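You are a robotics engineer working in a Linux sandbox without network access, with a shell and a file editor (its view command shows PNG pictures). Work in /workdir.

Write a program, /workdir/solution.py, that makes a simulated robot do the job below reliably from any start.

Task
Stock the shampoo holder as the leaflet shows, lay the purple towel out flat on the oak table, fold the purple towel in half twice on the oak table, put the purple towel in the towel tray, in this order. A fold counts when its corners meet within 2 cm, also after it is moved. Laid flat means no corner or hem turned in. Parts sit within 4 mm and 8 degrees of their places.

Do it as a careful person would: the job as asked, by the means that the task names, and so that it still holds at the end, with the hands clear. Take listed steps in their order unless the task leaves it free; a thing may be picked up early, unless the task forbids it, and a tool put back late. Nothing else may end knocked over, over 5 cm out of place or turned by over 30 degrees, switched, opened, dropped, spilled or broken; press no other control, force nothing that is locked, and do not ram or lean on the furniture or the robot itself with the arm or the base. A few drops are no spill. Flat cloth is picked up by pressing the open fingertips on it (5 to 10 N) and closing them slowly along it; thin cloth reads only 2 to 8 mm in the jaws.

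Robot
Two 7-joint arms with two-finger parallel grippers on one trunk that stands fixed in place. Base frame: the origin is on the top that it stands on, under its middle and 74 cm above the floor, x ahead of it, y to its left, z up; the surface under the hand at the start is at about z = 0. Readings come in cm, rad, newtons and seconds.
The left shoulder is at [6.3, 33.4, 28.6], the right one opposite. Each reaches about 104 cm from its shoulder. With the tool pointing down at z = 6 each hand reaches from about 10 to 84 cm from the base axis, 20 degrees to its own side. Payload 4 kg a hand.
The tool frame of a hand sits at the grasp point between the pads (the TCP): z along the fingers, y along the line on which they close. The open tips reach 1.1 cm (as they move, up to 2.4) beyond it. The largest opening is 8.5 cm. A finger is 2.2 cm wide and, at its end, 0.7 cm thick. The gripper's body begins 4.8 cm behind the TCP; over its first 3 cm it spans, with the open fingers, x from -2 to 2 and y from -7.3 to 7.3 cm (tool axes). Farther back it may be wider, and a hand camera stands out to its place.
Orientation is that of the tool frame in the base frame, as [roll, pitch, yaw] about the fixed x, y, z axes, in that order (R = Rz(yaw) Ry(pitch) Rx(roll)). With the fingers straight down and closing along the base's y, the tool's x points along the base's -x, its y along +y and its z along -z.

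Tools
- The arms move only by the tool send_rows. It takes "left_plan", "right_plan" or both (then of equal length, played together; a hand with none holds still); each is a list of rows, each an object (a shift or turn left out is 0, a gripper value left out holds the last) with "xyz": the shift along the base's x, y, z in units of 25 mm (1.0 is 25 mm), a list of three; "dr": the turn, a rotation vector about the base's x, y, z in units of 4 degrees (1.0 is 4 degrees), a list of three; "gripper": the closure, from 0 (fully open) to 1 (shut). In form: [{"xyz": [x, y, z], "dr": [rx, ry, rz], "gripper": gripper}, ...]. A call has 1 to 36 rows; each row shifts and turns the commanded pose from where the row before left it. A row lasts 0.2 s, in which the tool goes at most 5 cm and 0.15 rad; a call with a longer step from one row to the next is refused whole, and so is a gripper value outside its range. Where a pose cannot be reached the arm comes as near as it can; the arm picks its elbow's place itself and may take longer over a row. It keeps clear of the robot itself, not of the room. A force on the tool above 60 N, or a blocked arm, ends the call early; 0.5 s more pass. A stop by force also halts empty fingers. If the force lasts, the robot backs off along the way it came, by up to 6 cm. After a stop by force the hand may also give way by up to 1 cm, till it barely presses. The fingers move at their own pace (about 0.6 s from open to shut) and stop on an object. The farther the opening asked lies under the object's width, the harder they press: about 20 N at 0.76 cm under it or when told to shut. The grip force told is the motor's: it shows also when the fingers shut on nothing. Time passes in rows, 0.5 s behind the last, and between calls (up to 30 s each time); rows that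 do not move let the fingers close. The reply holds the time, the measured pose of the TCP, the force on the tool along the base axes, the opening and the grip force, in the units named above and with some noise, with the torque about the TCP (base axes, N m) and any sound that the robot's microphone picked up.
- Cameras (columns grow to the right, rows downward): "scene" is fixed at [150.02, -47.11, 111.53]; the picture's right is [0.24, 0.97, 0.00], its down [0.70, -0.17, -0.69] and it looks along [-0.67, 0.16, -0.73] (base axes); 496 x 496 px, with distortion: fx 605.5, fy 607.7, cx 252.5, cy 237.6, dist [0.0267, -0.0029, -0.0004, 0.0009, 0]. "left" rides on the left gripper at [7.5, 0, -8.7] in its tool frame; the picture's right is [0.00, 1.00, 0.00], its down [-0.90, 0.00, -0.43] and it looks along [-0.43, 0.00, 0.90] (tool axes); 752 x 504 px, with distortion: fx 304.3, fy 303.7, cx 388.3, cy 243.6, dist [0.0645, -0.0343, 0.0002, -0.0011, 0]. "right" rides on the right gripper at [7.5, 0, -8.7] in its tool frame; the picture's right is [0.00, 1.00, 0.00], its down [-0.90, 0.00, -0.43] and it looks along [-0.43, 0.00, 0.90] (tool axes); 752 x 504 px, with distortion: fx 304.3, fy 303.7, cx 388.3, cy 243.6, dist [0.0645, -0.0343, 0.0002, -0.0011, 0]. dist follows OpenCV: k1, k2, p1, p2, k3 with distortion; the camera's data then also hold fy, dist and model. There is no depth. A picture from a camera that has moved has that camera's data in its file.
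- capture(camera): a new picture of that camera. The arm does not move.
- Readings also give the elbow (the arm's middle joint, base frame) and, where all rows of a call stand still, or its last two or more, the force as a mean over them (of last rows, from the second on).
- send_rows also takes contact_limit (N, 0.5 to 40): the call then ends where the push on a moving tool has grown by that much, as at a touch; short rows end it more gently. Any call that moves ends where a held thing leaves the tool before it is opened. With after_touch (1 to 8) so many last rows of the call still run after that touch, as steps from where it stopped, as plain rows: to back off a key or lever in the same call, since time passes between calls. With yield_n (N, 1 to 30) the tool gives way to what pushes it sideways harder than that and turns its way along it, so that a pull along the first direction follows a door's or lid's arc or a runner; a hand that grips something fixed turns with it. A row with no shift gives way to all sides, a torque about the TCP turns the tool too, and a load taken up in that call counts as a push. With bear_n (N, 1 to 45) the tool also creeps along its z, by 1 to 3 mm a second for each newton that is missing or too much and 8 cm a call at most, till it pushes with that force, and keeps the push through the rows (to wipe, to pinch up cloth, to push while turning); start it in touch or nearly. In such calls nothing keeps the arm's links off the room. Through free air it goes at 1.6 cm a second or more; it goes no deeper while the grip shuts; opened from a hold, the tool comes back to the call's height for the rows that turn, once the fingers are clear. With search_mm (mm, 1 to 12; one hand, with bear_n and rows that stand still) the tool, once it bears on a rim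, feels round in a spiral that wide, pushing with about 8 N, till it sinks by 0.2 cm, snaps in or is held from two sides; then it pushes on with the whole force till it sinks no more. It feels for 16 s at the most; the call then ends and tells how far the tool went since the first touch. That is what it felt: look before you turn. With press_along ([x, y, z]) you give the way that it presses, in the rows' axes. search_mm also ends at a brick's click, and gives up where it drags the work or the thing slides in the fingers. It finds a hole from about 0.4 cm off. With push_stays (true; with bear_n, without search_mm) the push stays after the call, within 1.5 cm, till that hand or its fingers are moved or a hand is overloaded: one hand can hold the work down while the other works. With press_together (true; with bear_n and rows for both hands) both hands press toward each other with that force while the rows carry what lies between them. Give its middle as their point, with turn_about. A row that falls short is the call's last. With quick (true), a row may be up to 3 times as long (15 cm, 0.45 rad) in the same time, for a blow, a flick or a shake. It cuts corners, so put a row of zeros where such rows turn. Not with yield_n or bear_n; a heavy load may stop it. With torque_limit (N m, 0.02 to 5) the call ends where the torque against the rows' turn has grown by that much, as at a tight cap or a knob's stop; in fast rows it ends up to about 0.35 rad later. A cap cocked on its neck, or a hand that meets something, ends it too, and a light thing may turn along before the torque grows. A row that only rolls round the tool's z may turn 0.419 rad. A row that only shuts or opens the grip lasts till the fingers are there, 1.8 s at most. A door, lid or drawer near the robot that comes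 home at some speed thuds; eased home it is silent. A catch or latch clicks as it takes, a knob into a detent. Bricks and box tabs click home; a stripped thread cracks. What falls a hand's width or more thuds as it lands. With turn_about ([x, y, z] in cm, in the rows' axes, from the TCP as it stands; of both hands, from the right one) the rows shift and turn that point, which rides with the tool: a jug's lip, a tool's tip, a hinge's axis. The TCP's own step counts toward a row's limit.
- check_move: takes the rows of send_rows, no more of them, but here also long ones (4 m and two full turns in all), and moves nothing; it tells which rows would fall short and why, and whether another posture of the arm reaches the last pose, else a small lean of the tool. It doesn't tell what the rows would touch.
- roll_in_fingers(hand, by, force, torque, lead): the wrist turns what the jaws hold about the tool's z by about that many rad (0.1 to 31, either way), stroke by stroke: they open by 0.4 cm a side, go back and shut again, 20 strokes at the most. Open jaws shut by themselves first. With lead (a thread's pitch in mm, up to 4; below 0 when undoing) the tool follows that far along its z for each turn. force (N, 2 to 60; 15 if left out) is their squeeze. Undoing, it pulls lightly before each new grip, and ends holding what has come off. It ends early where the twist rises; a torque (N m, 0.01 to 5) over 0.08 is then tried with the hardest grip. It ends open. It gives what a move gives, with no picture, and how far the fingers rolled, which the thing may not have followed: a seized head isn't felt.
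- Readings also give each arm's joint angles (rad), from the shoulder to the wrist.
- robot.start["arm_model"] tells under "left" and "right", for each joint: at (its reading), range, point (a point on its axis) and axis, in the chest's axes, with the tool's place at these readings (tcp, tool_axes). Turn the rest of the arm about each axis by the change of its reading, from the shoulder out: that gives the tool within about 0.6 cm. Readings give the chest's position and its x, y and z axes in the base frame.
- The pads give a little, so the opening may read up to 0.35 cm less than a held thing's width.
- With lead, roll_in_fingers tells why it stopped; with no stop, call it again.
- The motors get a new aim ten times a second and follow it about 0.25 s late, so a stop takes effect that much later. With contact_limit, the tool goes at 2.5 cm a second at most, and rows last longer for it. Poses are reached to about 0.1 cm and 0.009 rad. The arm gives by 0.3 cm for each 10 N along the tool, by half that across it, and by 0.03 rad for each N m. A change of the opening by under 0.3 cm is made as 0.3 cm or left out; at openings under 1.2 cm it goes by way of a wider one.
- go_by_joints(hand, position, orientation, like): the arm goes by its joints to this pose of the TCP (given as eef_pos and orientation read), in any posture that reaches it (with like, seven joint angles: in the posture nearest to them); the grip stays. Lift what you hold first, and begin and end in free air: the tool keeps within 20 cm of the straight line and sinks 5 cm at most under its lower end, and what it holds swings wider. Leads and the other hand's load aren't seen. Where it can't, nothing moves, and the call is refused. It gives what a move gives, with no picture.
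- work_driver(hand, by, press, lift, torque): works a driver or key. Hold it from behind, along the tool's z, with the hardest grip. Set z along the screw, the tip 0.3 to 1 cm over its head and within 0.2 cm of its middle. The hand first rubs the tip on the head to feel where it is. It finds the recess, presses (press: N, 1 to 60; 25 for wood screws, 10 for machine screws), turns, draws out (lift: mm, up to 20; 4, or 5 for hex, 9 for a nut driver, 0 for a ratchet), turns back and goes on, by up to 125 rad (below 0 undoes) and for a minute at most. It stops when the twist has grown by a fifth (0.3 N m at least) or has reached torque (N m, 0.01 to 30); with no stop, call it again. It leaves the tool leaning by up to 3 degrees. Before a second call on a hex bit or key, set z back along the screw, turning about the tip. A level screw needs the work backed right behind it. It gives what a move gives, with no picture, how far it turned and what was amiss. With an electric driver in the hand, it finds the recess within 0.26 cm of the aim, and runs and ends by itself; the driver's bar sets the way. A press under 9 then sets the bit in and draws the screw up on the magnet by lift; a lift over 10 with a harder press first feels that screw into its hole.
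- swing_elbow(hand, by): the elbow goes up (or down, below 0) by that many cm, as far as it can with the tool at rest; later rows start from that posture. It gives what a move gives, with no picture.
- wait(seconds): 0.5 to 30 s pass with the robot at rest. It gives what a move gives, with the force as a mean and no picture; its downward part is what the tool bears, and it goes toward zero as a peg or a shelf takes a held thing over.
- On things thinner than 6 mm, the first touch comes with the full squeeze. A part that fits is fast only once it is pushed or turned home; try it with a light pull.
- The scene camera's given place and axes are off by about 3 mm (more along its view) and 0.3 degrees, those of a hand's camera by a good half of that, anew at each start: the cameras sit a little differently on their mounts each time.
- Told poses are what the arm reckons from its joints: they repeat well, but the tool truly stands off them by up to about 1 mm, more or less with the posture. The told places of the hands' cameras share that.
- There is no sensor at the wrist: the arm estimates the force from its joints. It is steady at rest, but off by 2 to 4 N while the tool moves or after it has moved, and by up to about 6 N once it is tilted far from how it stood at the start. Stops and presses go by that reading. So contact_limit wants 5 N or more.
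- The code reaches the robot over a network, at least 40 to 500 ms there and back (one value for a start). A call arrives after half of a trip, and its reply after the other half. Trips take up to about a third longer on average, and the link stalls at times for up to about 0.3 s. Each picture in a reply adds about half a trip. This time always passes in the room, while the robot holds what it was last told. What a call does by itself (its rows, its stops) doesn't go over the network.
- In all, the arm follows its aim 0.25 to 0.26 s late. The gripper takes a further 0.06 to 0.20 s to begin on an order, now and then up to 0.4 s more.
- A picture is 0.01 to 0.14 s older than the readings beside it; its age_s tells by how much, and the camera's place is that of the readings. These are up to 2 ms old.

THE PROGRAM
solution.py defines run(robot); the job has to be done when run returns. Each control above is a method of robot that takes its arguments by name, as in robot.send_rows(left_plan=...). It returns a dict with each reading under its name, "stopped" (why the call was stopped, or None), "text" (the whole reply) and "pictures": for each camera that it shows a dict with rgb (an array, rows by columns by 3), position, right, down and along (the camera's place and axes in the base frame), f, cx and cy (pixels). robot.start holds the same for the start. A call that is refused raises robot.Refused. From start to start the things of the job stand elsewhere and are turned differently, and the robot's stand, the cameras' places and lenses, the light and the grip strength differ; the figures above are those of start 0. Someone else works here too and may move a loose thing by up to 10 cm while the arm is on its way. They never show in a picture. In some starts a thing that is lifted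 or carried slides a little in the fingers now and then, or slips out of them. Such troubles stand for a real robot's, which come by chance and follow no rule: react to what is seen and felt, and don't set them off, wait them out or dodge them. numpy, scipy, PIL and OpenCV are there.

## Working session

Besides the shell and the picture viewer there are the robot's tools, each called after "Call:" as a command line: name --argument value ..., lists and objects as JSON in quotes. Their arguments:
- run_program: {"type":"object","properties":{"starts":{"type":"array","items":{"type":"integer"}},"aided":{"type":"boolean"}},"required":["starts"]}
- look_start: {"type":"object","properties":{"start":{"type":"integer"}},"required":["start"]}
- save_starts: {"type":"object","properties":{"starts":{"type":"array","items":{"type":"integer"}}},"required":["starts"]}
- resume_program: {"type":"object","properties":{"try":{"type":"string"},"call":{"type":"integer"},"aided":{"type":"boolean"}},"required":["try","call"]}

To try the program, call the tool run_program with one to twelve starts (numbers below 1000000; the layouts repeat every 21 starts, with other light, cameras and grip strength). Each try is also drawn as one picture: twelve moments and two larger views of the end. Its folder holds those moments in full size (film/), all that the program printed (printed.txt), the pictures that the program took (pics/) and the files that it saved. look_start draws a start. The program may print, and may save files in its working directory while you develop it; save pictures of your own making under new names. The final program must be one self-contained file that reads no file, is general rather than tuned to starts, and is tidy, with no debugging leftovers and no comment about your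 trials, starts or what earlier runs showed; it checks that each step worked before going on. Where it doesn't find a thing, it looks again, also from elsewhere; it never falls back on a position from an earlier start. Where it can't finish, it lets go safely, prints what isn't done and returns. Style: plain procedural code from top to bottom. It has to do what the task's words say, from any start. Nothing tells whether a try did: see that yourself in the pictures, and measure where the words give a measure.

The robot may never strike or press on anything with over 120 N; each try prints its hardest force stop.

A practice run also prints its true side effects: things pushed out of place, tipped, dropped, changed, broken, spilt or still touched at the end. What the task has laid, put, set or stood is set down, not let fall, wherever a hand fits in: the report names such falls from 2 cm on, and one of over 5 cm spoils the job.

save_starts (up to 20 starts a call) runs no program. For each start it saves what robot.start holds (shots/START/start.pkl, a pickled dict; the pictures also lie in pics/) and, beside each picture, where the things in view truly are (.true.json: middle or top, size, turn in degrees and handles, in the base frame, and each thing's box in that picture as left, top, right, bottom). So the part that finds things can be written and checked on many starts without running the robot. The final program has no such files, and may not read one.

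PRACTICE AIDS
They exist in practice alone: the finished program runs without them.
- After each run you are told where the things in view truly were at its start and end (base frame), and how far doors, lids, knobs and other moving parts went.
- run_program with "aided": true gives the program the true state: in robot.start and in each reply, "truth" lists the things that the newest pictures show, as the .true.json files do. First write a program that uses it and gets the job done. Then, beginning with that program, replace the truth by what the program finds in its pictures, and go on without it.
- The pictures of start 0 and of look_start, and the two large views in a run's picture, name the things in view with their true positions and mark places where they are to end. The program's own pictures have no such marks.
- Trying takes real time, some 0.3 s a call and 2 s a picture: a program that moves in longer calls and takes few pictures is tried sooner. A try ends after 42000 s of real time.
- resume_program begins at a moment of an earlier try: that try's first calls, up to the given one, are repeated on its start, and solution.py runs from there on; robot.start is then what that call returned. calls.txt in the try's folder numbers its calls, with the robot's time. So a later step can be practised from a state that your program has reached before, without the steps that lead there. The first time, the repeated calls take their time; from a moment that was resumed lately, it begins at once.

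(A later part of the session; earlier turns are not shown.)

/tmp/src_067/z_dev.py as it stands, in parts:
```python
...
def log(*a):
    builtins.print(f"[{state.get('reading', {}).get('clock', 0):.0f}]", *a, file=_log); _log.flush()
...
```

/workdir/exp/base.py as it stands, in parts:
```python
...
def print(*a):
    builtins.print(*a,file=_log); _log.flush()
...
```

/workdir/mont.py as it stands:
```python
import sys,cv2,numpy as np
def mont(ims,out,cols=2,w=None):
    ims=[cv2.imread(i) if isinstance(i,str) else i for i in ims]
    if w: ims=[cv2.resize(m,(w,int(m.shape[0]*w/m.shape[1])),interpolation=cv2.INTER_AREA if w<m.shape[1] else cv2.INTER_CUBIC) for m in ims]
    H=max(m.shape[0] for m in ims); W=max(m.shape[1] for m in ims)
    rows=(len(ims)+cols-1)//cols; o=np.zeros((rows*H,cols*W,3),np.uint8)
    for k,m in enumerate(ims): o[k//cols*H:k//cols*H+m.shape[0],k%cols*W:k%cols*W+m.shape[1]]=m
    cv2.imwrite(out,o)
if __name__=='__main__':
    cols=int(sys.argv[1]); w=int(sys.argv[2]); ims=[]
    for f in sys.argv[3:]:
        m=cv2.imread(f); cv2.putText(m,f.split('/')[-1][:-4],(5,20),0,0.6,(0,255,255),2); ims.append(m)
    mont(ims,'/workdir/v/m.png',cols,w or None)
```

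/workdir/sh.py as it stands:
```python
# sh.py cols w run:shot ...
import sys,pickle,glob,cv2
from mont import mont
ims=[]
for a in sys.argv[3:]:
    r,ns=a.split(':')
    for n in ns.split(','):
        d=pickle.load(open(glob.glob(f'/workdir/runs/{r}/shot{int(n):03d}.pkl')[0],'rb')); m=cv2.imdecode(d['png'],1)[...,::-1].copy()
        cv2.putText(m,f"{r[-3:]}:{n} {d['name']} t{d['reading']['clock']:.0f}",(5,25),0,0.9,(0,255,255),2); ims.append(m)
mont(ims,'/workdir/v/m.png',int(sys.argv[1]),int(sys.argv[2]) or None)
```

```bash
cd /workdir; awk -F'[][]' '$2+0>=255 && $2+0<=490' runs/067_start245/log.txt | cut -c1-250 | head -70; grep -E 'tray|spread' runs/067_start245/log.txt | grep -v sizes | head; python3 sh.py 3 620 067_start245:54,57,58,59,60,61
```

```text
[259]    shot 50 right call 167
[259] slide [0.06, -0.07, 0.12] [-0.98, -1.0]
[259] hover ([0.05, -0.04, 2.65], [[44.6, -37.3, 7.2], ('tilt', 1), ('foot_top_z', [4.8, 9.6])]) [-0.04, -0.01, 2.75] [44.69, -37.41, 0.8] [44.59, -37.54]
[264]    > 170 stopped in row 16 (right hand): the force on the tool changed by as much as was asked; the commanded pose now lies on the row's line, as far along as the tool got
[264] down [44.58, -37.45, 0.81] [1.7, -1.0, 1.6] ([0.05, -0.03, 2.58], [[44.5, -37.4, 3.2], ('tilt', 0), ('foot_top_z', [0.8, 5.5])])
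[266] left [[44.6, -37.4, 3.2], ('tilt', 0), ('foot_top_z', [0.8, 5.5])] [44.59, -37.54]
[268]    shot 51 right call 175
[268] holder [49.43, -36.32, -2.28] 0.92 [49.3, -36.4, 1.5] -130.0
[268] check tonic bottle 0.11 0.89
[268] check mask tub 0.08 0.98
[268] check rinse bottle 0.06 1.0
[268] check scalp brush 0.17 0.7
[268] check shampoo bottle 0.09 0.96
[268] spread [3.17, 31.57, -8.78, 0.72]
[273]    shot 52 right call 177
[273] towel [29.41, -13.84, 1.03] [29.95, 17.44] area 0.308 1 T [[32.0, -9.1, 0.3], [40.9, -9.1, 2.9], [40.0, -10.5, 4.4], [20.3, -26.2, 0.8]] open 0.3 top 6.3 gaps 01:8.9 32:25.2 03:20.7 12:1.7 02:8.1 13:26.8
[273] sizes [[5.55, 14.89], [5.6, 9.35]] 0.666 tray -27.96
[273] STAGE 0
[273] tips [(0.41, [36.5, -18.7]), (0.58, [42.5, -3.8]), (0.83, [26.3, -1.9]), (0.64, [16.7, -17.4]), (0.92, [20.4, -26.2])]
[273] pairs [] inf
[273] drag -35.3
[289]    shot 53 left call 184
[289] pinch left [22.1, -25.5] [-0.38, 0.93] tilt -0.0 shift -0.25 1.0
[296]    shut True -0.1 0.43 [-0.4, -0.6, -2.1]
[310]    laid [0.4] T [[33.6, -6.1, 0.3], [44.7, 6.1, 1.8], [26.1, -14.2, 0.3], [13.0, -23.4, 1.1]] open 0.49 top 4.3 gaps 01:16.5 32:16.0 03:26.9 12:27.5 02:11.0 13:43.3
[330]    shot 54 right call 199
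[330] towel [30.53, -10.36, 0.68] [45.77, 19.52] area 0.524 1 T [[33.6, -6.1, 0.3], [44.6, 6.1, 1.9], [26.2, -14.1, 0.3], [13.3, -26.2, 0.3]] open 0.52 top 4.3 gaps 01:16.4 32:17.7 03:28.6 12:27.3 02:10.9 13:45.0
[330] sizes [[36.45, 21.89], [5.3, 9.41]] 0.664 tray -27.06
[330] STAGE 0
[330] tips [(0.21, [28.9, -24.3]), (0.26, [39.7, -14.1]), (0.77, [45.3, 7.0]), (0.71, [42.8, 11.2]), (0.28, [16.7, -8.7]), (0.68, [13.0, -26.0])]
[330] pairs [(0.33, [45.3, 7.0], [16.7, -8.7]), (0.31, [42.8, 11.2], [16.7, -8.7]), (0.29, [28.9, -24.3], [45.3, 7.0]), (0.28, [28.9, -24.3], [42.8, 11.2])] -4.7
[334]    shot 55 right call 202
[334] pinch right [18.3, -7.9] [0.45, -0.89] tilt -0.2 shift 0.0 1.0
[341]    shut True -0.1 0.4 [2.0, 0.3, -0.3]
[349]    shot 56 left call 209
[349] pinch left [43.8, 5.9] [-0.6, 0.8] tilt -0.0 shift -0.3 1.0
[355]    shut True -0.1 0.36 [0.6, -0.4, -0.3]
[360]    hang [[-0.1, -0.1, 0.3], [0.4, 0.7, -0.7]] T [[42.3, -21.2, 12.1], [52.9, -10.7, 29.8], [37.1, -28.1, 0.8], [26.1, -23.6, 15.3]] open 0.22 top 30.5 gaps 01:14.9 32:11.9 03:16.4 12:23.5 02:8.6 13:29.7
[364]    > 215 stopped in row 20 (right hand): the force on the tool changed by as much as was asked; the commanded pose now lies on the row's line, as far along as the tool got
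[364]    taut 39.0 [[-1.6, -2.5, -0.8], [3.5, 1.5, -1.2]] T [[42.3, -20.9, 16.5], [56.6, -7.5, 29.7], [37.1, -24.7, 4.2], [20.9, -35.4, 13.7]] open 0.15 top 30.6 gaps 01:19.6 32:19.4 03:25.8 12:26.0 02:6.4 13:45.3
[369]    laid [0.36, 0.4] T [[32.4, -11.1, 0.3], [39.3, 11.9, 1.5], [36.3, -22.9, 0.6], [12.4, -30.5, 0.3]] open 0.57 top 3.1
[378]    contorted left
[387]    shot 57 right call 224
[387] towel [19.01, -9.25, 1.85] [37.67, 26.65] area 0.618 1 T [[31.9, -11.9, 0.3], [26.9, 11.6, 1.1], [36.8, -22.8, 0.6], [11.8, -31.0, 0.3]] open 0.62 top 3.5
[387] sizes [[18.94, 36.71], [26.49, 8.16]] 0.696 tray -31.05
[387] STAGE 0
[387] tips [(0.97, [36.8, -22.7]), (0.39, [26.2, 12.5]), (0.3, [23.1, 11.6]), (0.24, [7.3, -14.1]), (0.69, [11.3, -31.1])]
[387] pairs [(0.62, [36.8, -22.7], [26.2, 12.5]), (0.42, [23.1, 11.6], [11.3, -31.1]), (0.42, [36.8, -22.7], [23.1, 11.6]), (0.34, [36.8, -22.7], [7.3, -14.1])] 2.4
[394]    shot 58 right call 228
[394] pinch right [36.2, -20.9] [-0.96, -0.29] tilt -0.2 shift -0.2 1.0
[400]    shut True -0.1 0.32 [1.2, -1.3, -0.5]
[408]    shot 59 left call 235
[408] pinch left [22.4, 10.0] [0.93, -0.36] tilt -0.2 shift 0.5 1.0
[419]    shut True -0.1 0.68 [2.9, 0.7, -1.8]
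[425]    hang [[-1.6, 1.0, -5.1], [0.0, 0.3, 0.6]] T [[56.5, -9.2, 6.9], [56.9, -8.2, 30.1], [28.5, -32.0, 29.6], [26.8, -32.2, 6.0]] open 0.22 top 31.4 gaps 01:1.1 32:1.7 03:37.6 12:37.1 02:36.1 13:38.5
[429]    > 241 stopped in row 15 (left hand): the force on the tool changed by as much as was asked; the commanded pose now lies on the row's line, as far along as the tool got
[429]    taut 40.4 [[-2.7, -1.5, -5.4], [2.9, 3.4, 2.0]] T [[58.0, -5.8, 6.8], [59.5, -6.0, 30.4], [26.0, -34.4, 29.6], [26.2, -33.2, 5.6]] open 0.11 top 31.4 gaps 01:1.5 32:1.2 03:42.0 12:43.9 02:42.9 13:43.0
[434]    > 243 stopped in row 22 (left hand): the held thing left the tool; the commanded pose is now the measured one
[434] TROUBLE the towel slipped
[434]    laid [0.58] T [[57.5, -4.6, 0.3], [42.5, 12.8, 2.5], [8.8, -15.3, 2.5], [23.4, -31.8, 0.6]] open 0.88 top 3.8
[437]    laid [0.29] T [[57.4, -4.6, 0.3], [41.7, 11.6, 4.0], [8.8, -15.4, 2.5], [23.4, -31.8, 0.7]] open 0.88 top 4.0
[459]    shot 60 left call 255
[469]    shot 61 right call 259
[472]    shot 62 right call 261
[472] towel [32.21, -8.55, 0.66] [44.64, 26.75] area 0.956 3 T [[57.4, -4.6, 0.3], [41.7, 11.6, 4.0], [6.6, -11.7, 0.3], [23.4, -31.8, 0.7]] open 0.93 top 4.0
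[472] sizes [[33.05, 43.69], [26.4, 23.53]] 0.906 tray -33.05
[472] STAGE 0
[472] tips [(0.9, [23.4, -32.0]), (0.92, [57.4, -4.7]), (0.79, [41.4, 12.8]), (0.79, [6.3, -11.6])]
[472] pairs [(1.23, [23.4, -32.0], [57.4, -4.7]), (0.96, [41.4, 12.8], [6.3, -11.6])] -24.6
[475]    shot 63 right call 264
[48] tray score 0.87
[268] spread [3.17, 31.57, -8.78, 0.72]
```

View /workdir/v/m.png

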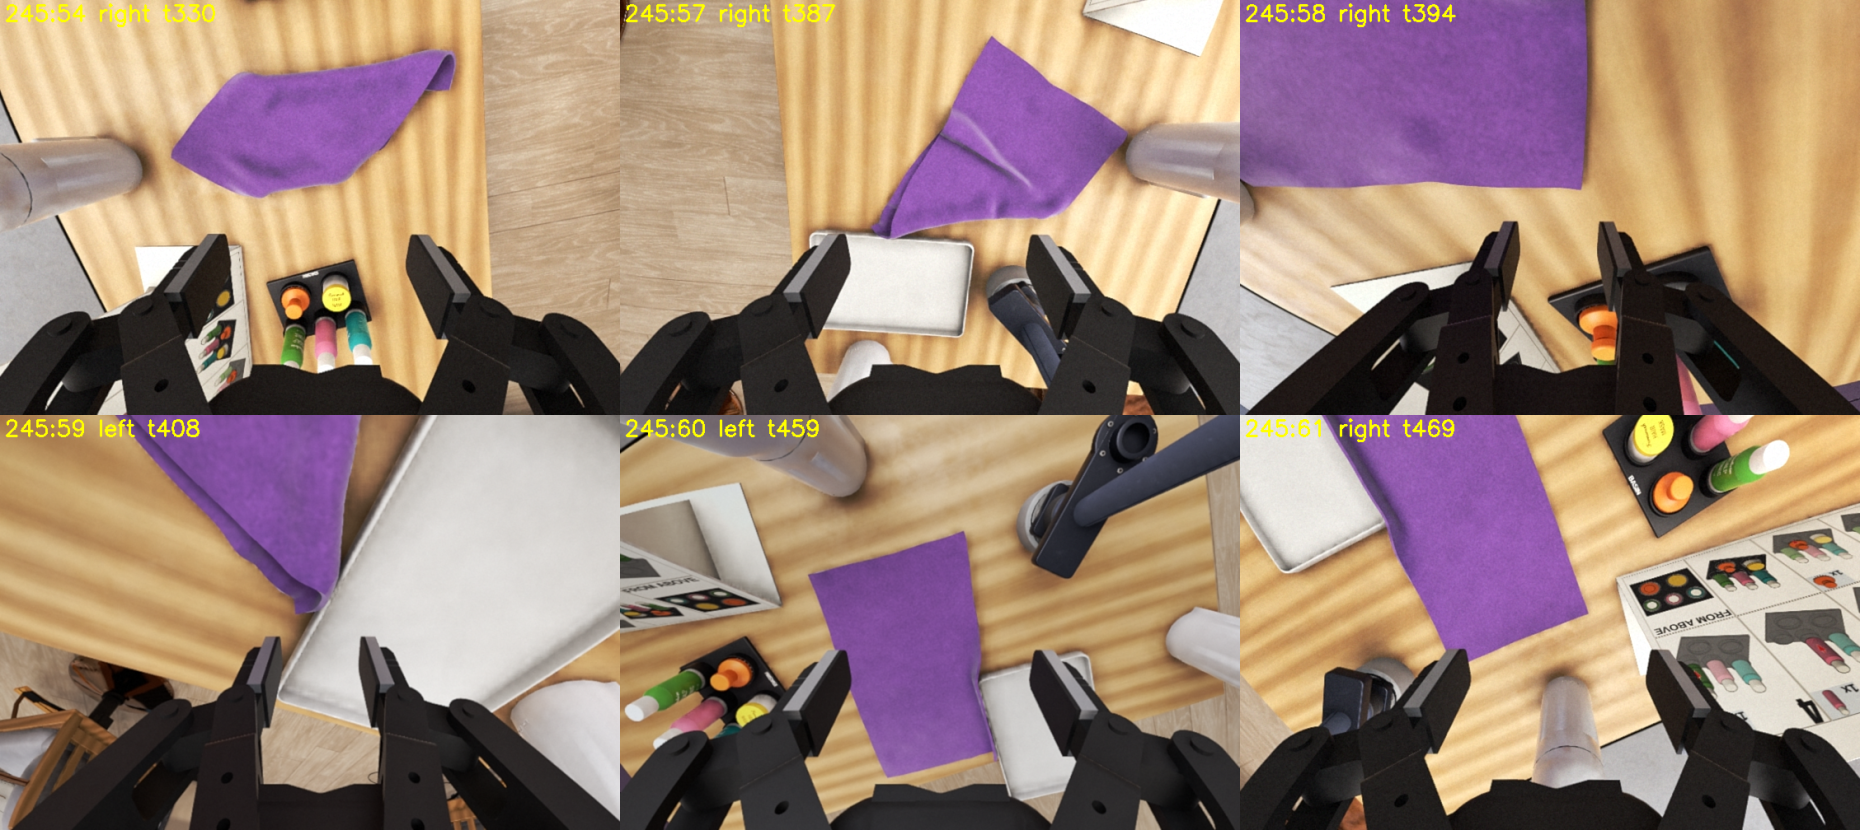

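```bash
cd /workdir; diff /tmp/src_065/d_view.py src/d_view.py; cat > cs2.py <<'E'
import re,sys,glob,numpy as np
R=[]
for d in sorted(sum((glob.glob(f'runs/{a}_*') for a in sys.argv[1:]),[])):
    try: L=open(d+'/log.txt').read().split('\n')
    except: continue
    k=0
    for i,l in enumerate(L):
        if 'CORNERS' in l:
            k+=1
            if 'half' in l or ' all ' not in L[i+1]: continue
            a=L[i+1].split(); e=float(a[1]); t=float(L[i+2].split()[1]); s=eval(L[i+1].split(' all ')[1])
            u=list(map(float,a[3:7])); v=list(map(float,a[8:12]))
            sz=eval(re.search(r'sizes (\[\[.*?\]\])',[x for x in L[:i] if 'sizes' in x][-1])[1])
            R.append((d[5:8]+d[-4:]+':'+str(k-1),l.split()[2],e,t,min(s),int(np.argmin(s)),max(u),max(v),max(sz[1])))
for w in ('table','tray'):
    X=[r for r in R if r[1]==w]
    for lo,hi in ((-99,14),(14,20),(20,26),(26,32),(32,45),(45,999)):
        e=np.array([r[3]-r[2] for r in X if lo<=r[4]<hi]); print(w,lo,hi,len(e),e.mean().round(2),e.std().round(2),np.sort(e)[-5:].round(2))
    for r in sorted(X,key=lambda r:r[2]-r[3])[:14]: print('  ',*r)
    g=[r for r in X if r[3]<1.9]; print('good maxu',np.sort([r[6] for r in g])[:10],'maxv',np.sort([r[7] for r in g])[:10],'W',np.sort([r[8] for r in g])[-15:])
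E
python3 cs2.py 058 059 065 067
```

```text
164,165c164,167
<     """Where the layers' corners lie along the towel's ways, from the lowest layer up, seen from above and from low angles;
<     and how much wider than it seems their gap may be. A corner that does not show is taken to lie well behind the others."""
---
>     """Where the layers' corners lie along the towel's ways, from the lowest up, and how much wider their gap may truly be.
> 
>     A corner that does not show is taken to lie well behind the others. The lowest one may be half hidden
>     on the table, but has to show clearly in the tray."""
168c170,171
<     patches, shots = [], []
---
>     patches = []
>     shots = []  # dev
174c177
<                 shots.append(state['shots'])
---
>                 shots.append(state['shots'])  # dev
181c184
<     support[0] += 0 if in_tray else 12
---
>     support[0] += -12 if in_tray else 12
table -99 14 22 0.15 0.52 [0.21 0.32 0.42 0.5  2.22]
table 14 20 20 0.44 0.83 [0.8  0.81 1.29 2.52 2.62]
table 20 26 11 -0.08 0.12 [-0.01 -0.01  0.01  0.04  0.09]
table 26 32 10 0.04 0.15 [0.08 0.18 0.19 0.22 0.23]
table 32 45 20 0.04 0.11 [0.12 0.14 0.15 0.25 0.25]
table 45 999 5 0.08 0.14 [-0.09 -0.08  0.17  0.2   0.21]
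   067t250:1 table 0.47 3.09 15.0 3 0.6 0.5 14.25
   067t240:1 table 0.93 3.45 18.0 0 0.6 0.8 14.32
   067t240:0 table 1.19 3.41 12.0 2 1.1 0.8 14.41
   065t214:1 table 0.92 2.21 18.0 1 1.0 0.6 14.03
   067t240:3 table 1.96 2.77 16.0 2 1.5 0.5 14.28
   059t189:2 table 1.2 2.0 14.0 2 1.2 0.5 13.67
   067t240:2 table 2.88 3.62 16.0 3 1.6 0.5 14.1
   067t246:0 table 1.93 2.64 18.0 1 0.6 0.7 14.2
   065t229:0 table 1.13 1.63 13.0 2 1.1 0.8 13.2
   065t227:0 table 1.88 2.3 0.0 0 1.5 0.6 14.03
   067t232:3 table 1.92 2.24 9.0 1 1.1 0.6 13.67
   065t223:1 table 1.96 2.21 32.0 3 1.3 1.1 13.61
   065t227:7 table 1.24 1.49 36.0 1 1.2 0.4 13.35
   067t240:5 table 1.87 2.11 17.0 0 1.3 0.7 13.78
good maxu [0.9 0.9 0.9 1.  1.  1.1 1.1 1.1 1.1 1.1] maxv [0.1 0.3 0.3 0.3 0.3 0.3 0.4 0.4 0.4 0.4] W [13.48 13.5  13.5  13.52 13.56 13.61 13.64 13.67 13.68 13.69 13.7  13.7
 13.74 13.83 13.95]
tray -99 14 12 -0.05 0.62 [0.09 0.1  0.21 0.28 0.51]
tray 14 20 14 0.27 0.75 [0.11 0.13 0.21 0.24 2.95]
tray 20 26 15 0.27 0.39 [0.22 0.38 0.41 1.18 1.24]
tray 26 32 9 0.05 0.09 [0.04 0.08 0.08 0.15 0.23]
tray 32 45 40 0.1 0.21 [0.36 0.4  0.45 0.49 1.03]
tray 45 999 26 0.06 0.14 [0.2  0.2  0.21 0.22 0.56]
   067t250:2 tray 0.88 3.83 16.0 1 1.1 0.1 14.81
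   065t214:4 tray 1.01 2.25 21.0 0 1.0 0.7 13.72
   065t214:3 tray 1.33 2.51 21.0 0 1.4 0.5 13.89
   065t214:2 tray 1.37 2.4 33.0 0 1.4 0.5 13.79
   059t190:2 tray 1.05 1.61 53.0 2 1.6 1.0 13.2
   065t212:1 tray 3.26 3.77 6.0 1 1.1 -0.3 13.52
   059t204:3 tray 2.91 3.4 44.0 0 1.6 1.1 13.35
   059t190:4 tray 1.3 1.75 40.0 2 1.4 1.0 13.76
   067t236:1 tray 1.61 2.02 25.0 3 0.8 0.3 13.8
   059t203:3 tray 1.58 1.98 33.0 1 1.6 0.4 13.51
   067t249:7 tray 1.46 1.84 22.0 2 1.2 1.2 13.93
   059t204:2 tray 2.14 2.5 34.0 1 1.5 0.7 13.31
   065t227:2 tray 1.54 1.89 33.0 3 1.0 0.6 13.46
   067t249:8 tray 1.62 1.9 8.0 2 1.1 0.8 13.89
good maxu [0.9 1.  1.  1.  1.  1.1 1.1 1.1 1.1 1.1] maxv [0.2 0.2 0.3 0.4 0.4 0.4 0.4 0.4 0.4 0.4] W [13.75 13.76 13.77 13.77 13.79 13.82 13.87 13.87 13.87 13.88 13.89 13.93
 13.94 14.04 14.35]
```

```bash
cd /workdir; cat > st2.py <<'E'
import re,sys,glob,numpy as np
T=lambda l:np.array(eval(re.search(r'T (\[\[.*?\]\])',l)[1])); R=[]
for d in sorted(sum((glob.glob(f'runs/{a}_*') for a in sys.argv[1:]),[])):
    try: L=open(d+'/log.txt').read().split('\n')
    except: continue
    for i,l in enumerate(L):
        if 'STROKE' not in l: continue
        n=next((x for x in L[i+1:i+8] if 'stroked' in x),None)
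        if not n or ' T [[' not in l: continue
        sh=np.array(eval(re.search(r'STROKE (\[.*?\])',l)[1])); h=float(re.search(r'STROKE \[.*?\] ([\d.]+)',l)[1]); ways=np.array(eval(re.search(r'(\[\[.*?\]\]) T',l)[1]))
        A,B=T(l),T(n); o=np.argsort(A[:,2]); D=(B-A)[o,:2]@ways.T
        R.append((d[-3:],h,sh,D-D[0]))
for h in (1.5,2.2):
    for ax in (0,1):
        for sg in (1,-1):
            for lo,hi in ((0.3,0.8),(0.8,1.6),(1.6,3)):
                X=np.array([r[3][:,ax]/r[2][ax] for r in R if r[1]==h and lo<r[2][ax]*sg<=hi])
                if len(X): print(h,'uv'[ax],sg,(lo,hi),len(X),X.mean(0).round(2)[1:],X.std(0).round(2)[1:])
E
python3 st2.py 059 065 067
```

```text
1.5 u 1 (0.8, 1.6) 6 [0.45 0.65 0.77] [0.19 0.18 0.13]
1.5 u 1 (1.6, 3) 4 [0.04 0.27 0.68] [0.28 0.14 0.17]
1.5 u -1 (0.3, 0.8) 17 [0.11 0.28 0.75] [0.22 0.36 0.29]
1.5 u -1 (0.8, 1.6) 21 [0.23 0.55 0.84] [0.23 0.2  0.15]
1.5 u -1 (1.6, 3) 21 [0.32 0.68 0.87] [0.15 0.15 0.11]
1.5 v 1 (0.3, 0.8) 27 [0.25 0.44 0.79] [0.37 0.38 0.27]
1.5 v 1 (0.8, 1.6) 11 [0.35 0.52 0.7 ] [0.17 0.16 0.12]
1.5 v 1 (1.6, 3) 4 [0.14 0.46 0.77] [0.16 0.27 0.31]
1.5 v -1 (0.3, 0.8) 10 [0.03 0.16 0.3 ] [0.19 0.27 0.26]
1.5 v -1 (0.8, 1.6) 6 [0.36 0.45 0.64] [0.16 0.13 0.12]
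1.5 v -1 (1.6, 3) 2 [0.12 0.   0.54] [0.31 0.21 0.14]
2.2 u 1 (0.3, 0.8) 11 [0.1  0.28 0.61] [0.14 0.26 0.33]
2.2 u 1 (0.8, 1.6) 20 [0.1  0.25 0.71] [0.13 0.21 0.26]
2.2 u 1 (1.6, 3) 34 [0.21 0.49 0.84] [0.14 0.21 0.19]
2.2 u -1 (0.3, 0.8) 1 [0.2  0.53 0.64] [0. 0. 0.]
2.2 v 1 (0.3, 0.8) 12 [0.07 0.32 1.02] [0.11 0.3  0.43]
2.2 v 1 (0.8, 1.6) 4 [0.12 0.52 0.9 ] [0.07 0.17 0.14]
2.2 v -1 (0.3, 0.8) 25 [0.16 0.42 0.88] [0.17 0.3  0.78]
2.2 v -1 (0.8, 1.6) 6 [0.13 0.44 0.86] [0.12 0.25 0.16]
2.2 v -1 (1.6, 3) 4 [0.18 0.32 0.65] [0.14 0.12 0.2 ]
```

```bash
cd /workdir; grep -B1 -E '\] towel \[' runs/067_start231/log.txt | grep -o 'shot [0-9]*' | head -14 | tr '\n' ' '; echo; awk -F'[][]' '$2+0>=500 && $2+0<=700' runs/067_start231/log.txt | grep -E 'towel|tips|pairs|laid|taut|pinch|shut' | cut -c1-200 | head -50; S=$(grep -B1 -E '\] towel \[' runs/067_start231/log.txt | grep -o 'shot [0-9]*' | cut -c6- | sed -n '5,10p' | paste -sd,);  S2=$(grep -B1 -E '\] towel \[' runs/067_start246/log.txt | grep -o 'shot [0-9]*' | cut -c6- | sed -n '12,17p' | paste -sd,); python3 sh.py 4 480 067_start231:$S 067_start246:$S2
```

```text
shot 52 shot 54 shot 57 shot 59 shot 63 shot 66 shot 69 shot 72 shot 75 shot 78 shot 81 shot 84 shot 87 shot 91 
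[500] towel [45.0, -1.38, 2.13] [43.46, 26.61] area 0.867 2 T [[46.5, -26.4, 0.7], [68.0, -12.9, 0.6], [34.1, 10.2, 1.3], [23.6, 9.8, 1.1]] open 0.84 top 3.4
[500] tips [(0.91, [46.3, -26.3]), (0.92, [67.7, -12.7]), (0.73, [37.1, 19.0]), (0.89, [22.7, 10.3])]
[500] pairs [(1.2, [46.3, -26.3], [22.7, 10.3]), (1.02, [67.7, -12.7], [37.1, 19.0])] -24.9
[504] pinch right [66.8, -11.1] [-0.85, -0.53] tilt -0.0 shift -0.2 1.0
[512]    shut True -0.1 0.44 [-0.9, 0.2, 0.8]
[516] pinch left [38.5, 17.8] [-0.64, -0.77] tilt -0.2 shift 0.1 1.0
[524]    shut True -0.1 0.48 [2.5, 0.3, -1.5]
[531]    taut 41.5 [[3.1, -1.9, -0.7], [-0.9, 1.1, 0.9]] T [[43.5, -33.0, 6.3], [48.8, -34.7, 29.3], [18.1, -5.2, 23.8], [14.5, -2.4, 13.8]] open 0.15 top 30.8 gaps 01:5.6 32:4.6 03:42.2 12:42.6 02:37
[536]    laid [0.48, 0.44] T [[47.0, -29.4, 0.6], [66.8, -16.1, 1.1], [33.1, 10.4, 0.9], [23.4, 7.2, 1.0]] open 0.77 top 2.7
[546] towel [44.72, -4.23, 2.2] [44.46, 26.31] area 0.808 1 T [[47.0, -29.4, 0.6], [68.5, -13.9, 0.3], [32.4, 8.8, 1.2], [23.1, 6.9, 1.0]] open 0.79 top 3.3
[546] tips [(0.95, [46.8, -29.2]), (0.7, [68.5, -14.1]), (0.73, [36.9, 16.1]), (0.85, [22.6, 7.3])]
[546] pairs [(1.07, [46.8, -29.2], [22.6, 7.3]), (0.31, [68.5, -14.1], [36.9, 16.1])] -25.4
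[551] pinch right [45.8, -27.8] [0.81, 0.59] tilt -0.0 shift 0.0 1.0
[557]    shut True -0.1 0.44 [-0.3, 0.7, -0.1]
[564] pinch left [23.6, 5.7] [0.85, 0.53] tilt -0.2 shift -0.2 1.0
[572]    shut True -0.1 0.41 [0.5, -1.1, -2.7]
[578]    taut 41.4 [[3.7, -1.4, -1.1], [-1.4, 1.6, 1.2]] T [[48.5, -34.6, 29.3], [48.9, -34.5, 5.6], [19.7, -2.7, 5.5], [17.6, -3.7, 29.1]] open 0.1 top 30.6 gaps 01:0.4 32:2.3 03:43.7 12:43.2 02:43.0
[583]    laid [0.41, 0.44] T [[66.6, -16.1, 1.2], [55.2, -28.0, 0.3], [24.5, 2.6, 0.3], [36.3, 14.4, 1.0]] open 0.8 top 2.8
[594] towel [45.0, -6.97, 2.36] [44.26, 24.06] area 0.874 1 T [[68.9, -13.8, 0.9], [55.2, -28.0, 0.3], [24.5, 2.6, 0.3], [38.5, 16.3, 1.5]] open 0.87 top 1.5
[594] tips [(0.83, [68.6, -13.5]), (0.84, [38.4, 16.7]), (0.81, [21.4, 0.8]), (0.75, [52.8, -30.7])]
[594] pairs [(1.36, [21.4, 0.8], [52.8, -30.7]), (0.54, [68.6, -13.5], [38.4, 16.7])] -33.9
[598] pinch right [51.4, -29.2] [0.73, 0.69] tilt -0.0 shift 0.0 1.0
[610]    shut True -0.1 0.7 [-0.4, 0.1, 0.4]
[617] pinch left [22.7, -0.6] [0.72, 0.7] tilt -0.0 shift -0.05 1.0
[629]    shut True -0.1 0.67 [0.5, -1.9, -2.1]
[635]    taut 41.4 [[2.9, -2.3, -0.9], [-1.8, 1.1, 0.5]] T [[49.8, -33.0, 9.3], [47.6, -34.0, 27.4], [16.9, -4.2, 26.0], [18.1, -3.0, 9.4]] open 0.11 top 30.7 gaps 01:2.4 32:1.7 03:43.6 12:42.8 02:43.
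[640]    laid [0.44, 0.7] T [[53.0, -29.8, 0.3], [64.7, -16.5, 0.5], [34.4, 12.6, 0.9], [22.2, 1.3, 0.3]] open 0.78 top 2.7
[650] towel [44.28, -7.38, 2.35] [44.27, 21.56] area 0.803 1 T [[52.9, -29.8, 0.3], [64.1, -18.1, 1.5], [33.2, 11.3, 1.0], [22.2, 1.4, 0.3]] open 0.78 top 1.8
[650] tips [(0.89, [52.4, -29.5]), (0.72, [67.5, -15.7]), (0.83, [35.9, 15.6]), (0.73, [21.6, 1.5])]
[650] pairs [(0.91, [52.4, -29.5], [21.6, 1.5]), (0.33, [67.5, -15.7], [35.9, 15.6])] -22.4
[654] pinch right [51.1, -28.4] [0.65, 0.76] tilt -0.0 shift -0.05 1.0
[661]    shut True -0.1 0.44 [0.6, -0.3, 1.3]
[668] pinch left [22.9, 0.1] [0.72, 0.69] tilt -0.0 shift -0.25 1.0
[676]    shut True -0.1 0.44 [0.7, -0.1, -2.2]
[682]    taut 40.9 [[3.3, -2.4, -1.8], [-2.4, 2.0, 0.4]] T [[48.6, -34.8, 29.1], [48.3, -34.6, 5.6], [18.1, -3.4, 5.7], [17.5, -3.4, 29.2]] open 0.09 top 30.6 gaps 01:0.4 32:0.6 03:44.2 12:43.4 02:43.
[688]    laid [0.44, 0.44] T [[66.6, -16.3, 1.0], [55.5, -27.4, 0.3], [24.6, 2.7, 0.3], [36.0, 14.5, 0.8]] open 0.79 top 2.7
[697] towel [45.04, -6.78, 2.37] [44.49, 23.91] area 0.884 1 T [[69.2, -13.4, 0.6], [55.5, -27.4, 0.3], [24.6, 2.7, 0.3], [38.0, 16.5, 1.5]] open 0.87 top 1.5
[697] tips [(0.94, [68.8, -13.3]), (0.92, [37.8, 16.9]), (0.69, [21.3, 1.1]), (0.76, [53.4, -30.2])]
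[697] pairs [(0.82, [21.3, 1.1], [53.4, -30.2]), (0.53, [68.8, -13.3], [37.8, 16.9])] -20.3
```

View /workdir/v/m.png

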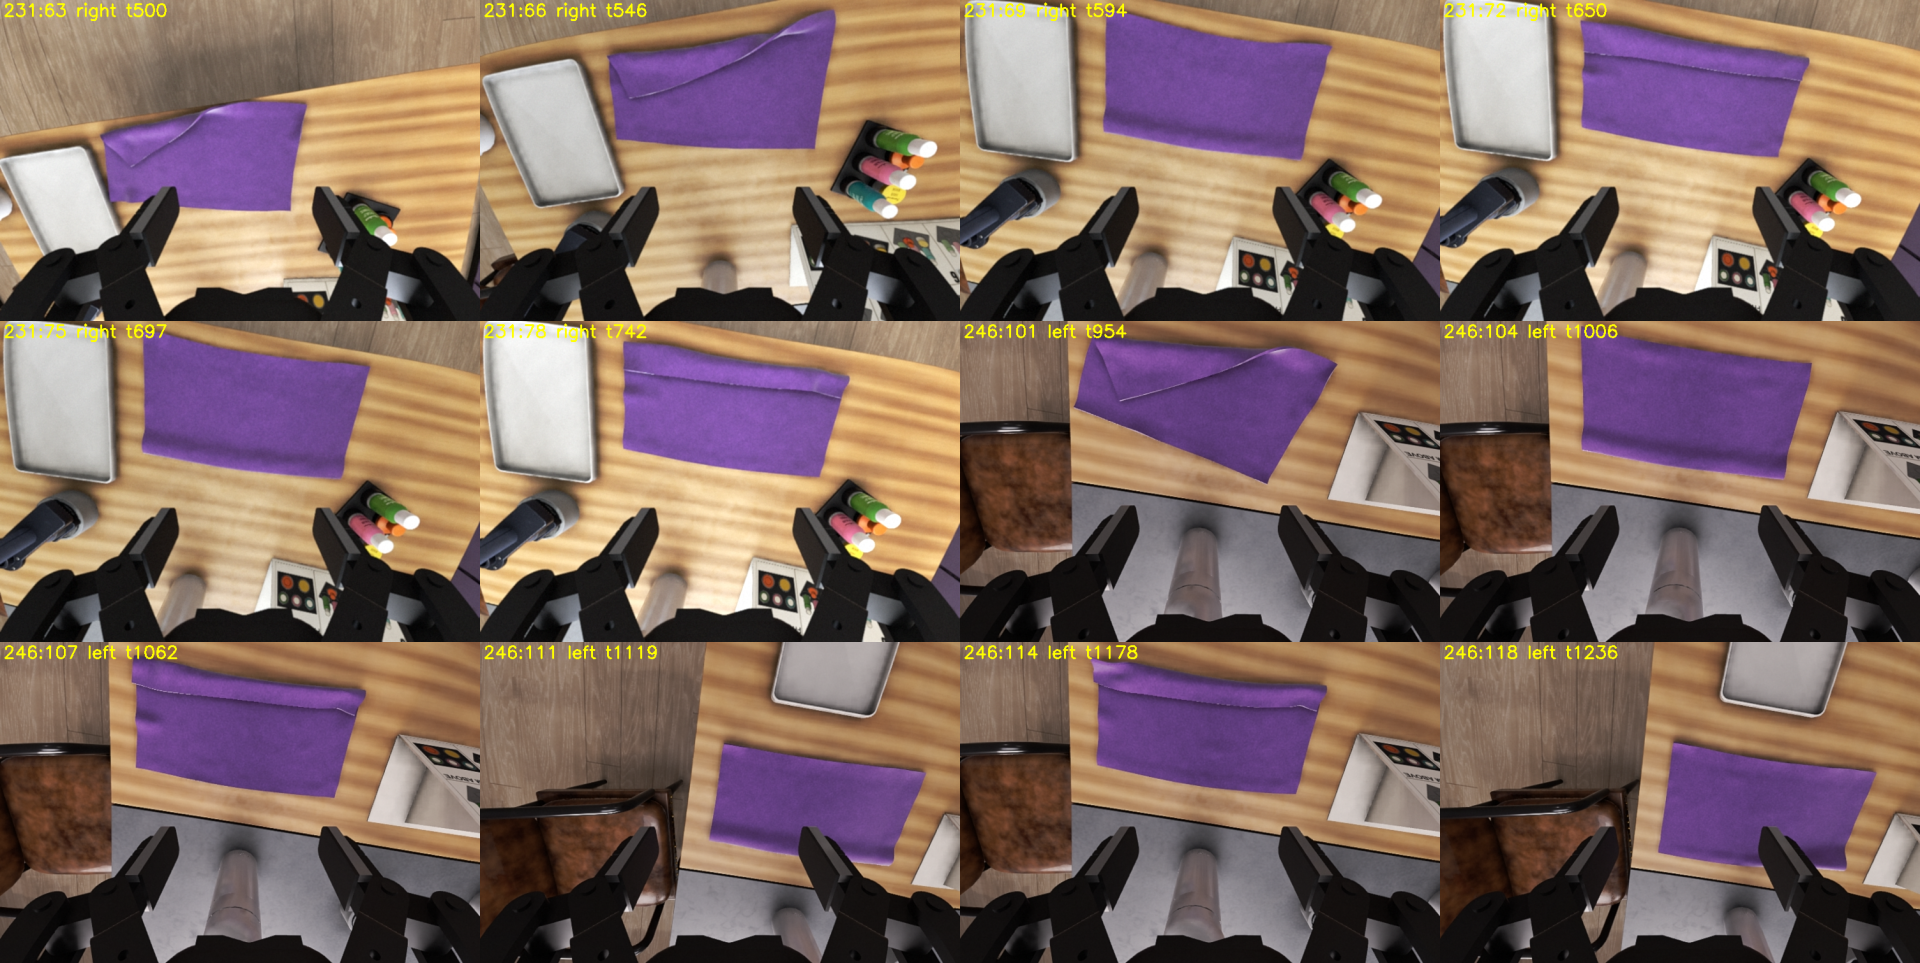

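```bash
cd /workdir; awk -F'[][]' '$2+0>=520 && $2+0<=535' runs/067_start251/log.txt | cut -c1-220 | head -12; echo; grep -h -E 'TROUBLE' runs/067_start*/log.txt | cut -c1-170 | head -40; echo; awk -F'[][]' '$2+0>=1082 && $2+0<=1125' runs/067_start240/log.txt | cut -c1-200 | head -14; awk -F'[][]' '$2+0>=730 && $2+0<=760' runs/067_start250/log.txt | grep -E 'pinch|tips|pairs' | cut -c1-200
```

```text
[526]    shot 69 right call 293
[534]    shot 70 left call 296
[534] towel [48.59, -3.57, 2.34] [44.56, 14.25] area 0.492 2 T [[38.7, 16.0, 1.0], [38.6, 16.8, 1.6], [67.6, -13.4, 1.6], [68.4, -14.3, 0.4]] open 0.5 top 2.2 gaps 01:0.8 32:1.2 03:42.4 12:41.9 02:41.2 13:43.1
[534] sizes [[44.49, 6.79], [13.15, 13.04]] 0.877 tray -48.29
[534] STAGE 0
[534] tips [(0.78, [60.1, -23.6]), (0.79, [68.5, -13.8]), (0.75, [38.6, 17.2]), (0.77, [28.8, 8.5])]
[534] pairs [] inf
[534] drag -30.6

[100] TROUBLE the right hand did not arrive [[46.2, -29.1, 5.8], ('tilt', 0), ('foot_top_z', [0.0, 11.5])]
[215] TROUBLE the right hand did not arrive [[67.4, -35.3, 2.4], ('tilt', 0), ('foot_top_z', [0.0, 4.7])]
[257] TROUBLE the right hand did not arrive [[68.4, -34.7, 2.4], ('tilt', 0), ('foot_top_z', [0.0, 4.7])]
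[127] TROUBLE the right hand did not arrive [[58.5, -19.7, 1.9], ('tilt', 90), ('foot_top_z', [-0.8, 4.6])]
[240] TROUBLE the right hand did not arrive [[51.6, -23.3, 1.9], ('tilt', 90), ('foot_top_z', [-0.4, 4.3])]
[1116] TROUBLE the towel is not in the fingers
[1984] TROUBLE the left hand has no free way
[207] TROUBLE the right hand did not arrive [[59.6, -12.0, 2.5], ('tilt', 3), ('foot_top_z', [0.0, 5.0])]
[434] TROUBLE the towel slipped
[506] TROUBLE the towel slipped
[741] TROUBLE the towel slipped
[938] TROUBLE the towel is not in the fingers
[1095] TROUBLE the towel is not in the fingers
[1259] TROUBLE the towel is not in the fingers
[1299] TROUBLE the towel is not in the fingers
[2079] TROUBLE the towel is not in the fingers
[2123] TROUBLE the towel slipped
[103] TROUBLE the right hand did not arrive [[64.5, -15.0, 5.9], ('tilt', 5), ('foot_top_z', [-0.1, 11.8])]
[155] TROUBLE the tonic bottle slipped [[67.9, 0.3, 5.8], ('tilt', 0), ('foot_top_z', [0.0, 11.5])]
[312] TROUBLE the right hand did not arrive [[49.2, 4.6, 2.1], ('tilt', 112), ('foot_top_z', [-2.1, 6.3])]
[347] TROUBLE there is no room to take the scalp brush [[49.2, 4.6, 2.1], ('tilt', 112), ('foot_top_z', [-2.1, 6.3])]
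[378] TROUBLE there is no room to take the scalp brush [[49.2, 4.6, 2.1], ('tilt', 112), ('foot_top_z', [-2.1, 6.3])]
[457] TROUBLE the fingers met something on the way down to the scalp brush [[83.9, -18.8, 2.1], ('tilt', 111), ('foot_top_z', [-2.2, 6.4])]
[735] TROUBLE the towel is not where it was
[745] TROUBLE the towel is not where it was

[1082]    view T [[49.6, 64.1, 0.3], [47.6, 66.1, 0.5], [50.6, 64.4, 0.5], [49.8, 64.4, 1.6]] open 0.28 top 3.6 gaps 01:2.8 32:0.8 03:0.4 12:3.4 02:1.0 13:2.8
[1082]    shot 138 left call 543
[1082] CORNERS table 
[1082] offsets [[0.39, -0.84], [-1.27, 0.46], [-0.62, 0.81]]
[1102]    shot 139 left call 547
[1102] tray [68.01, 50.31, 1.57] [68.14, 50.54, 1.57] 1.0 [[68.0, 50.5, 1.1], ('tilt', 0), ('foot_top_z', [0.0, 2.2])]
[1102] plan carry 9.1 [[1.0, -0.0], [-0.0, -1.0]]
[1107]    shot 140 left call 549
[1107] pinch left [47.4, 65.5] [-0.17, -0.99] tilt -0.0 shift -0.25 1.0
[1116]    shut True 1.1 1.44 [1.3, 0.0, 0.6]
[1116] TROUBLE the towel is not in the fingers
[1116]    laid [1.44] T [[49.8, 64.1, 0.2], [48.1, 65.6, 0.2], [50.7, 64.5, 0.8], [49.8, 64.9, 1.2]] open 0.23 top 5.1 gaps 01:2.3 32:1.0 03:0.8 12:2.8 02:1.0 13:1.8
[1125]    shot 141 left call 557
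[1125] towel [43.58, 59.45, 1.64] [21.65, 14.3] area 0.251 1 T [[49.4, 69.5, 0.3], [47.1, 70.7, 0.7], [50.4, 69.2, 0.6], [49.7, 69.6, 1.3]] open 0.27 top 3.3 gaps 01:2.6 32:0.8 03:0.3 12:3.6 02:1.0 13
[730] tips [(0.88, [47.9, 19.9]), (0.92, [48.4, 62.7]), (0.66, [24.8, 64.2]), (0.86, [22.7, 19.2])]
[730] pairs [(0.9, [24.8, 64.2], [22.7, 19.2]), (0.48, [47.9, 19.9], [48.4, 62.7])] -21.8
[735] pinch left [24.6, 62.0] [1.0, -0.05] tilt -0.2 shift 1.95 1.0
[740] tips [(0.82, [47.8, 19.8]), (0.89, [48.4, 62.7]), (0.67, [24.7, 64.2]), (0.86, [22.7, 19.1])]
[740] pairs [(0.98, [24.7, 64.2], [22.7, 19.1]), (0.39, [47.8, 19.8], [48.4, 62.7])] -24.0
[745] pinch left [24.6, 61.9] [1.0, -0.04] tilt -0.2 shift 1.95 1.0
[750] tips [(0.8, [47.8, 19.7]), (0.96, [48.4, 62.7]), (0.61, [24.7, 64.2]), (0.8, [22.7, 19.0])]
[750] pairs [(0.64, [24.7, 64.2], [22.7, 19.0]), (0.54, [47.8, 19.7], [48.4, 62.7])] -15.3
[754] pinch left [24.6, 61.9] [1.0, -0.03] tilt -0.2 shift 1.0 1.0
```

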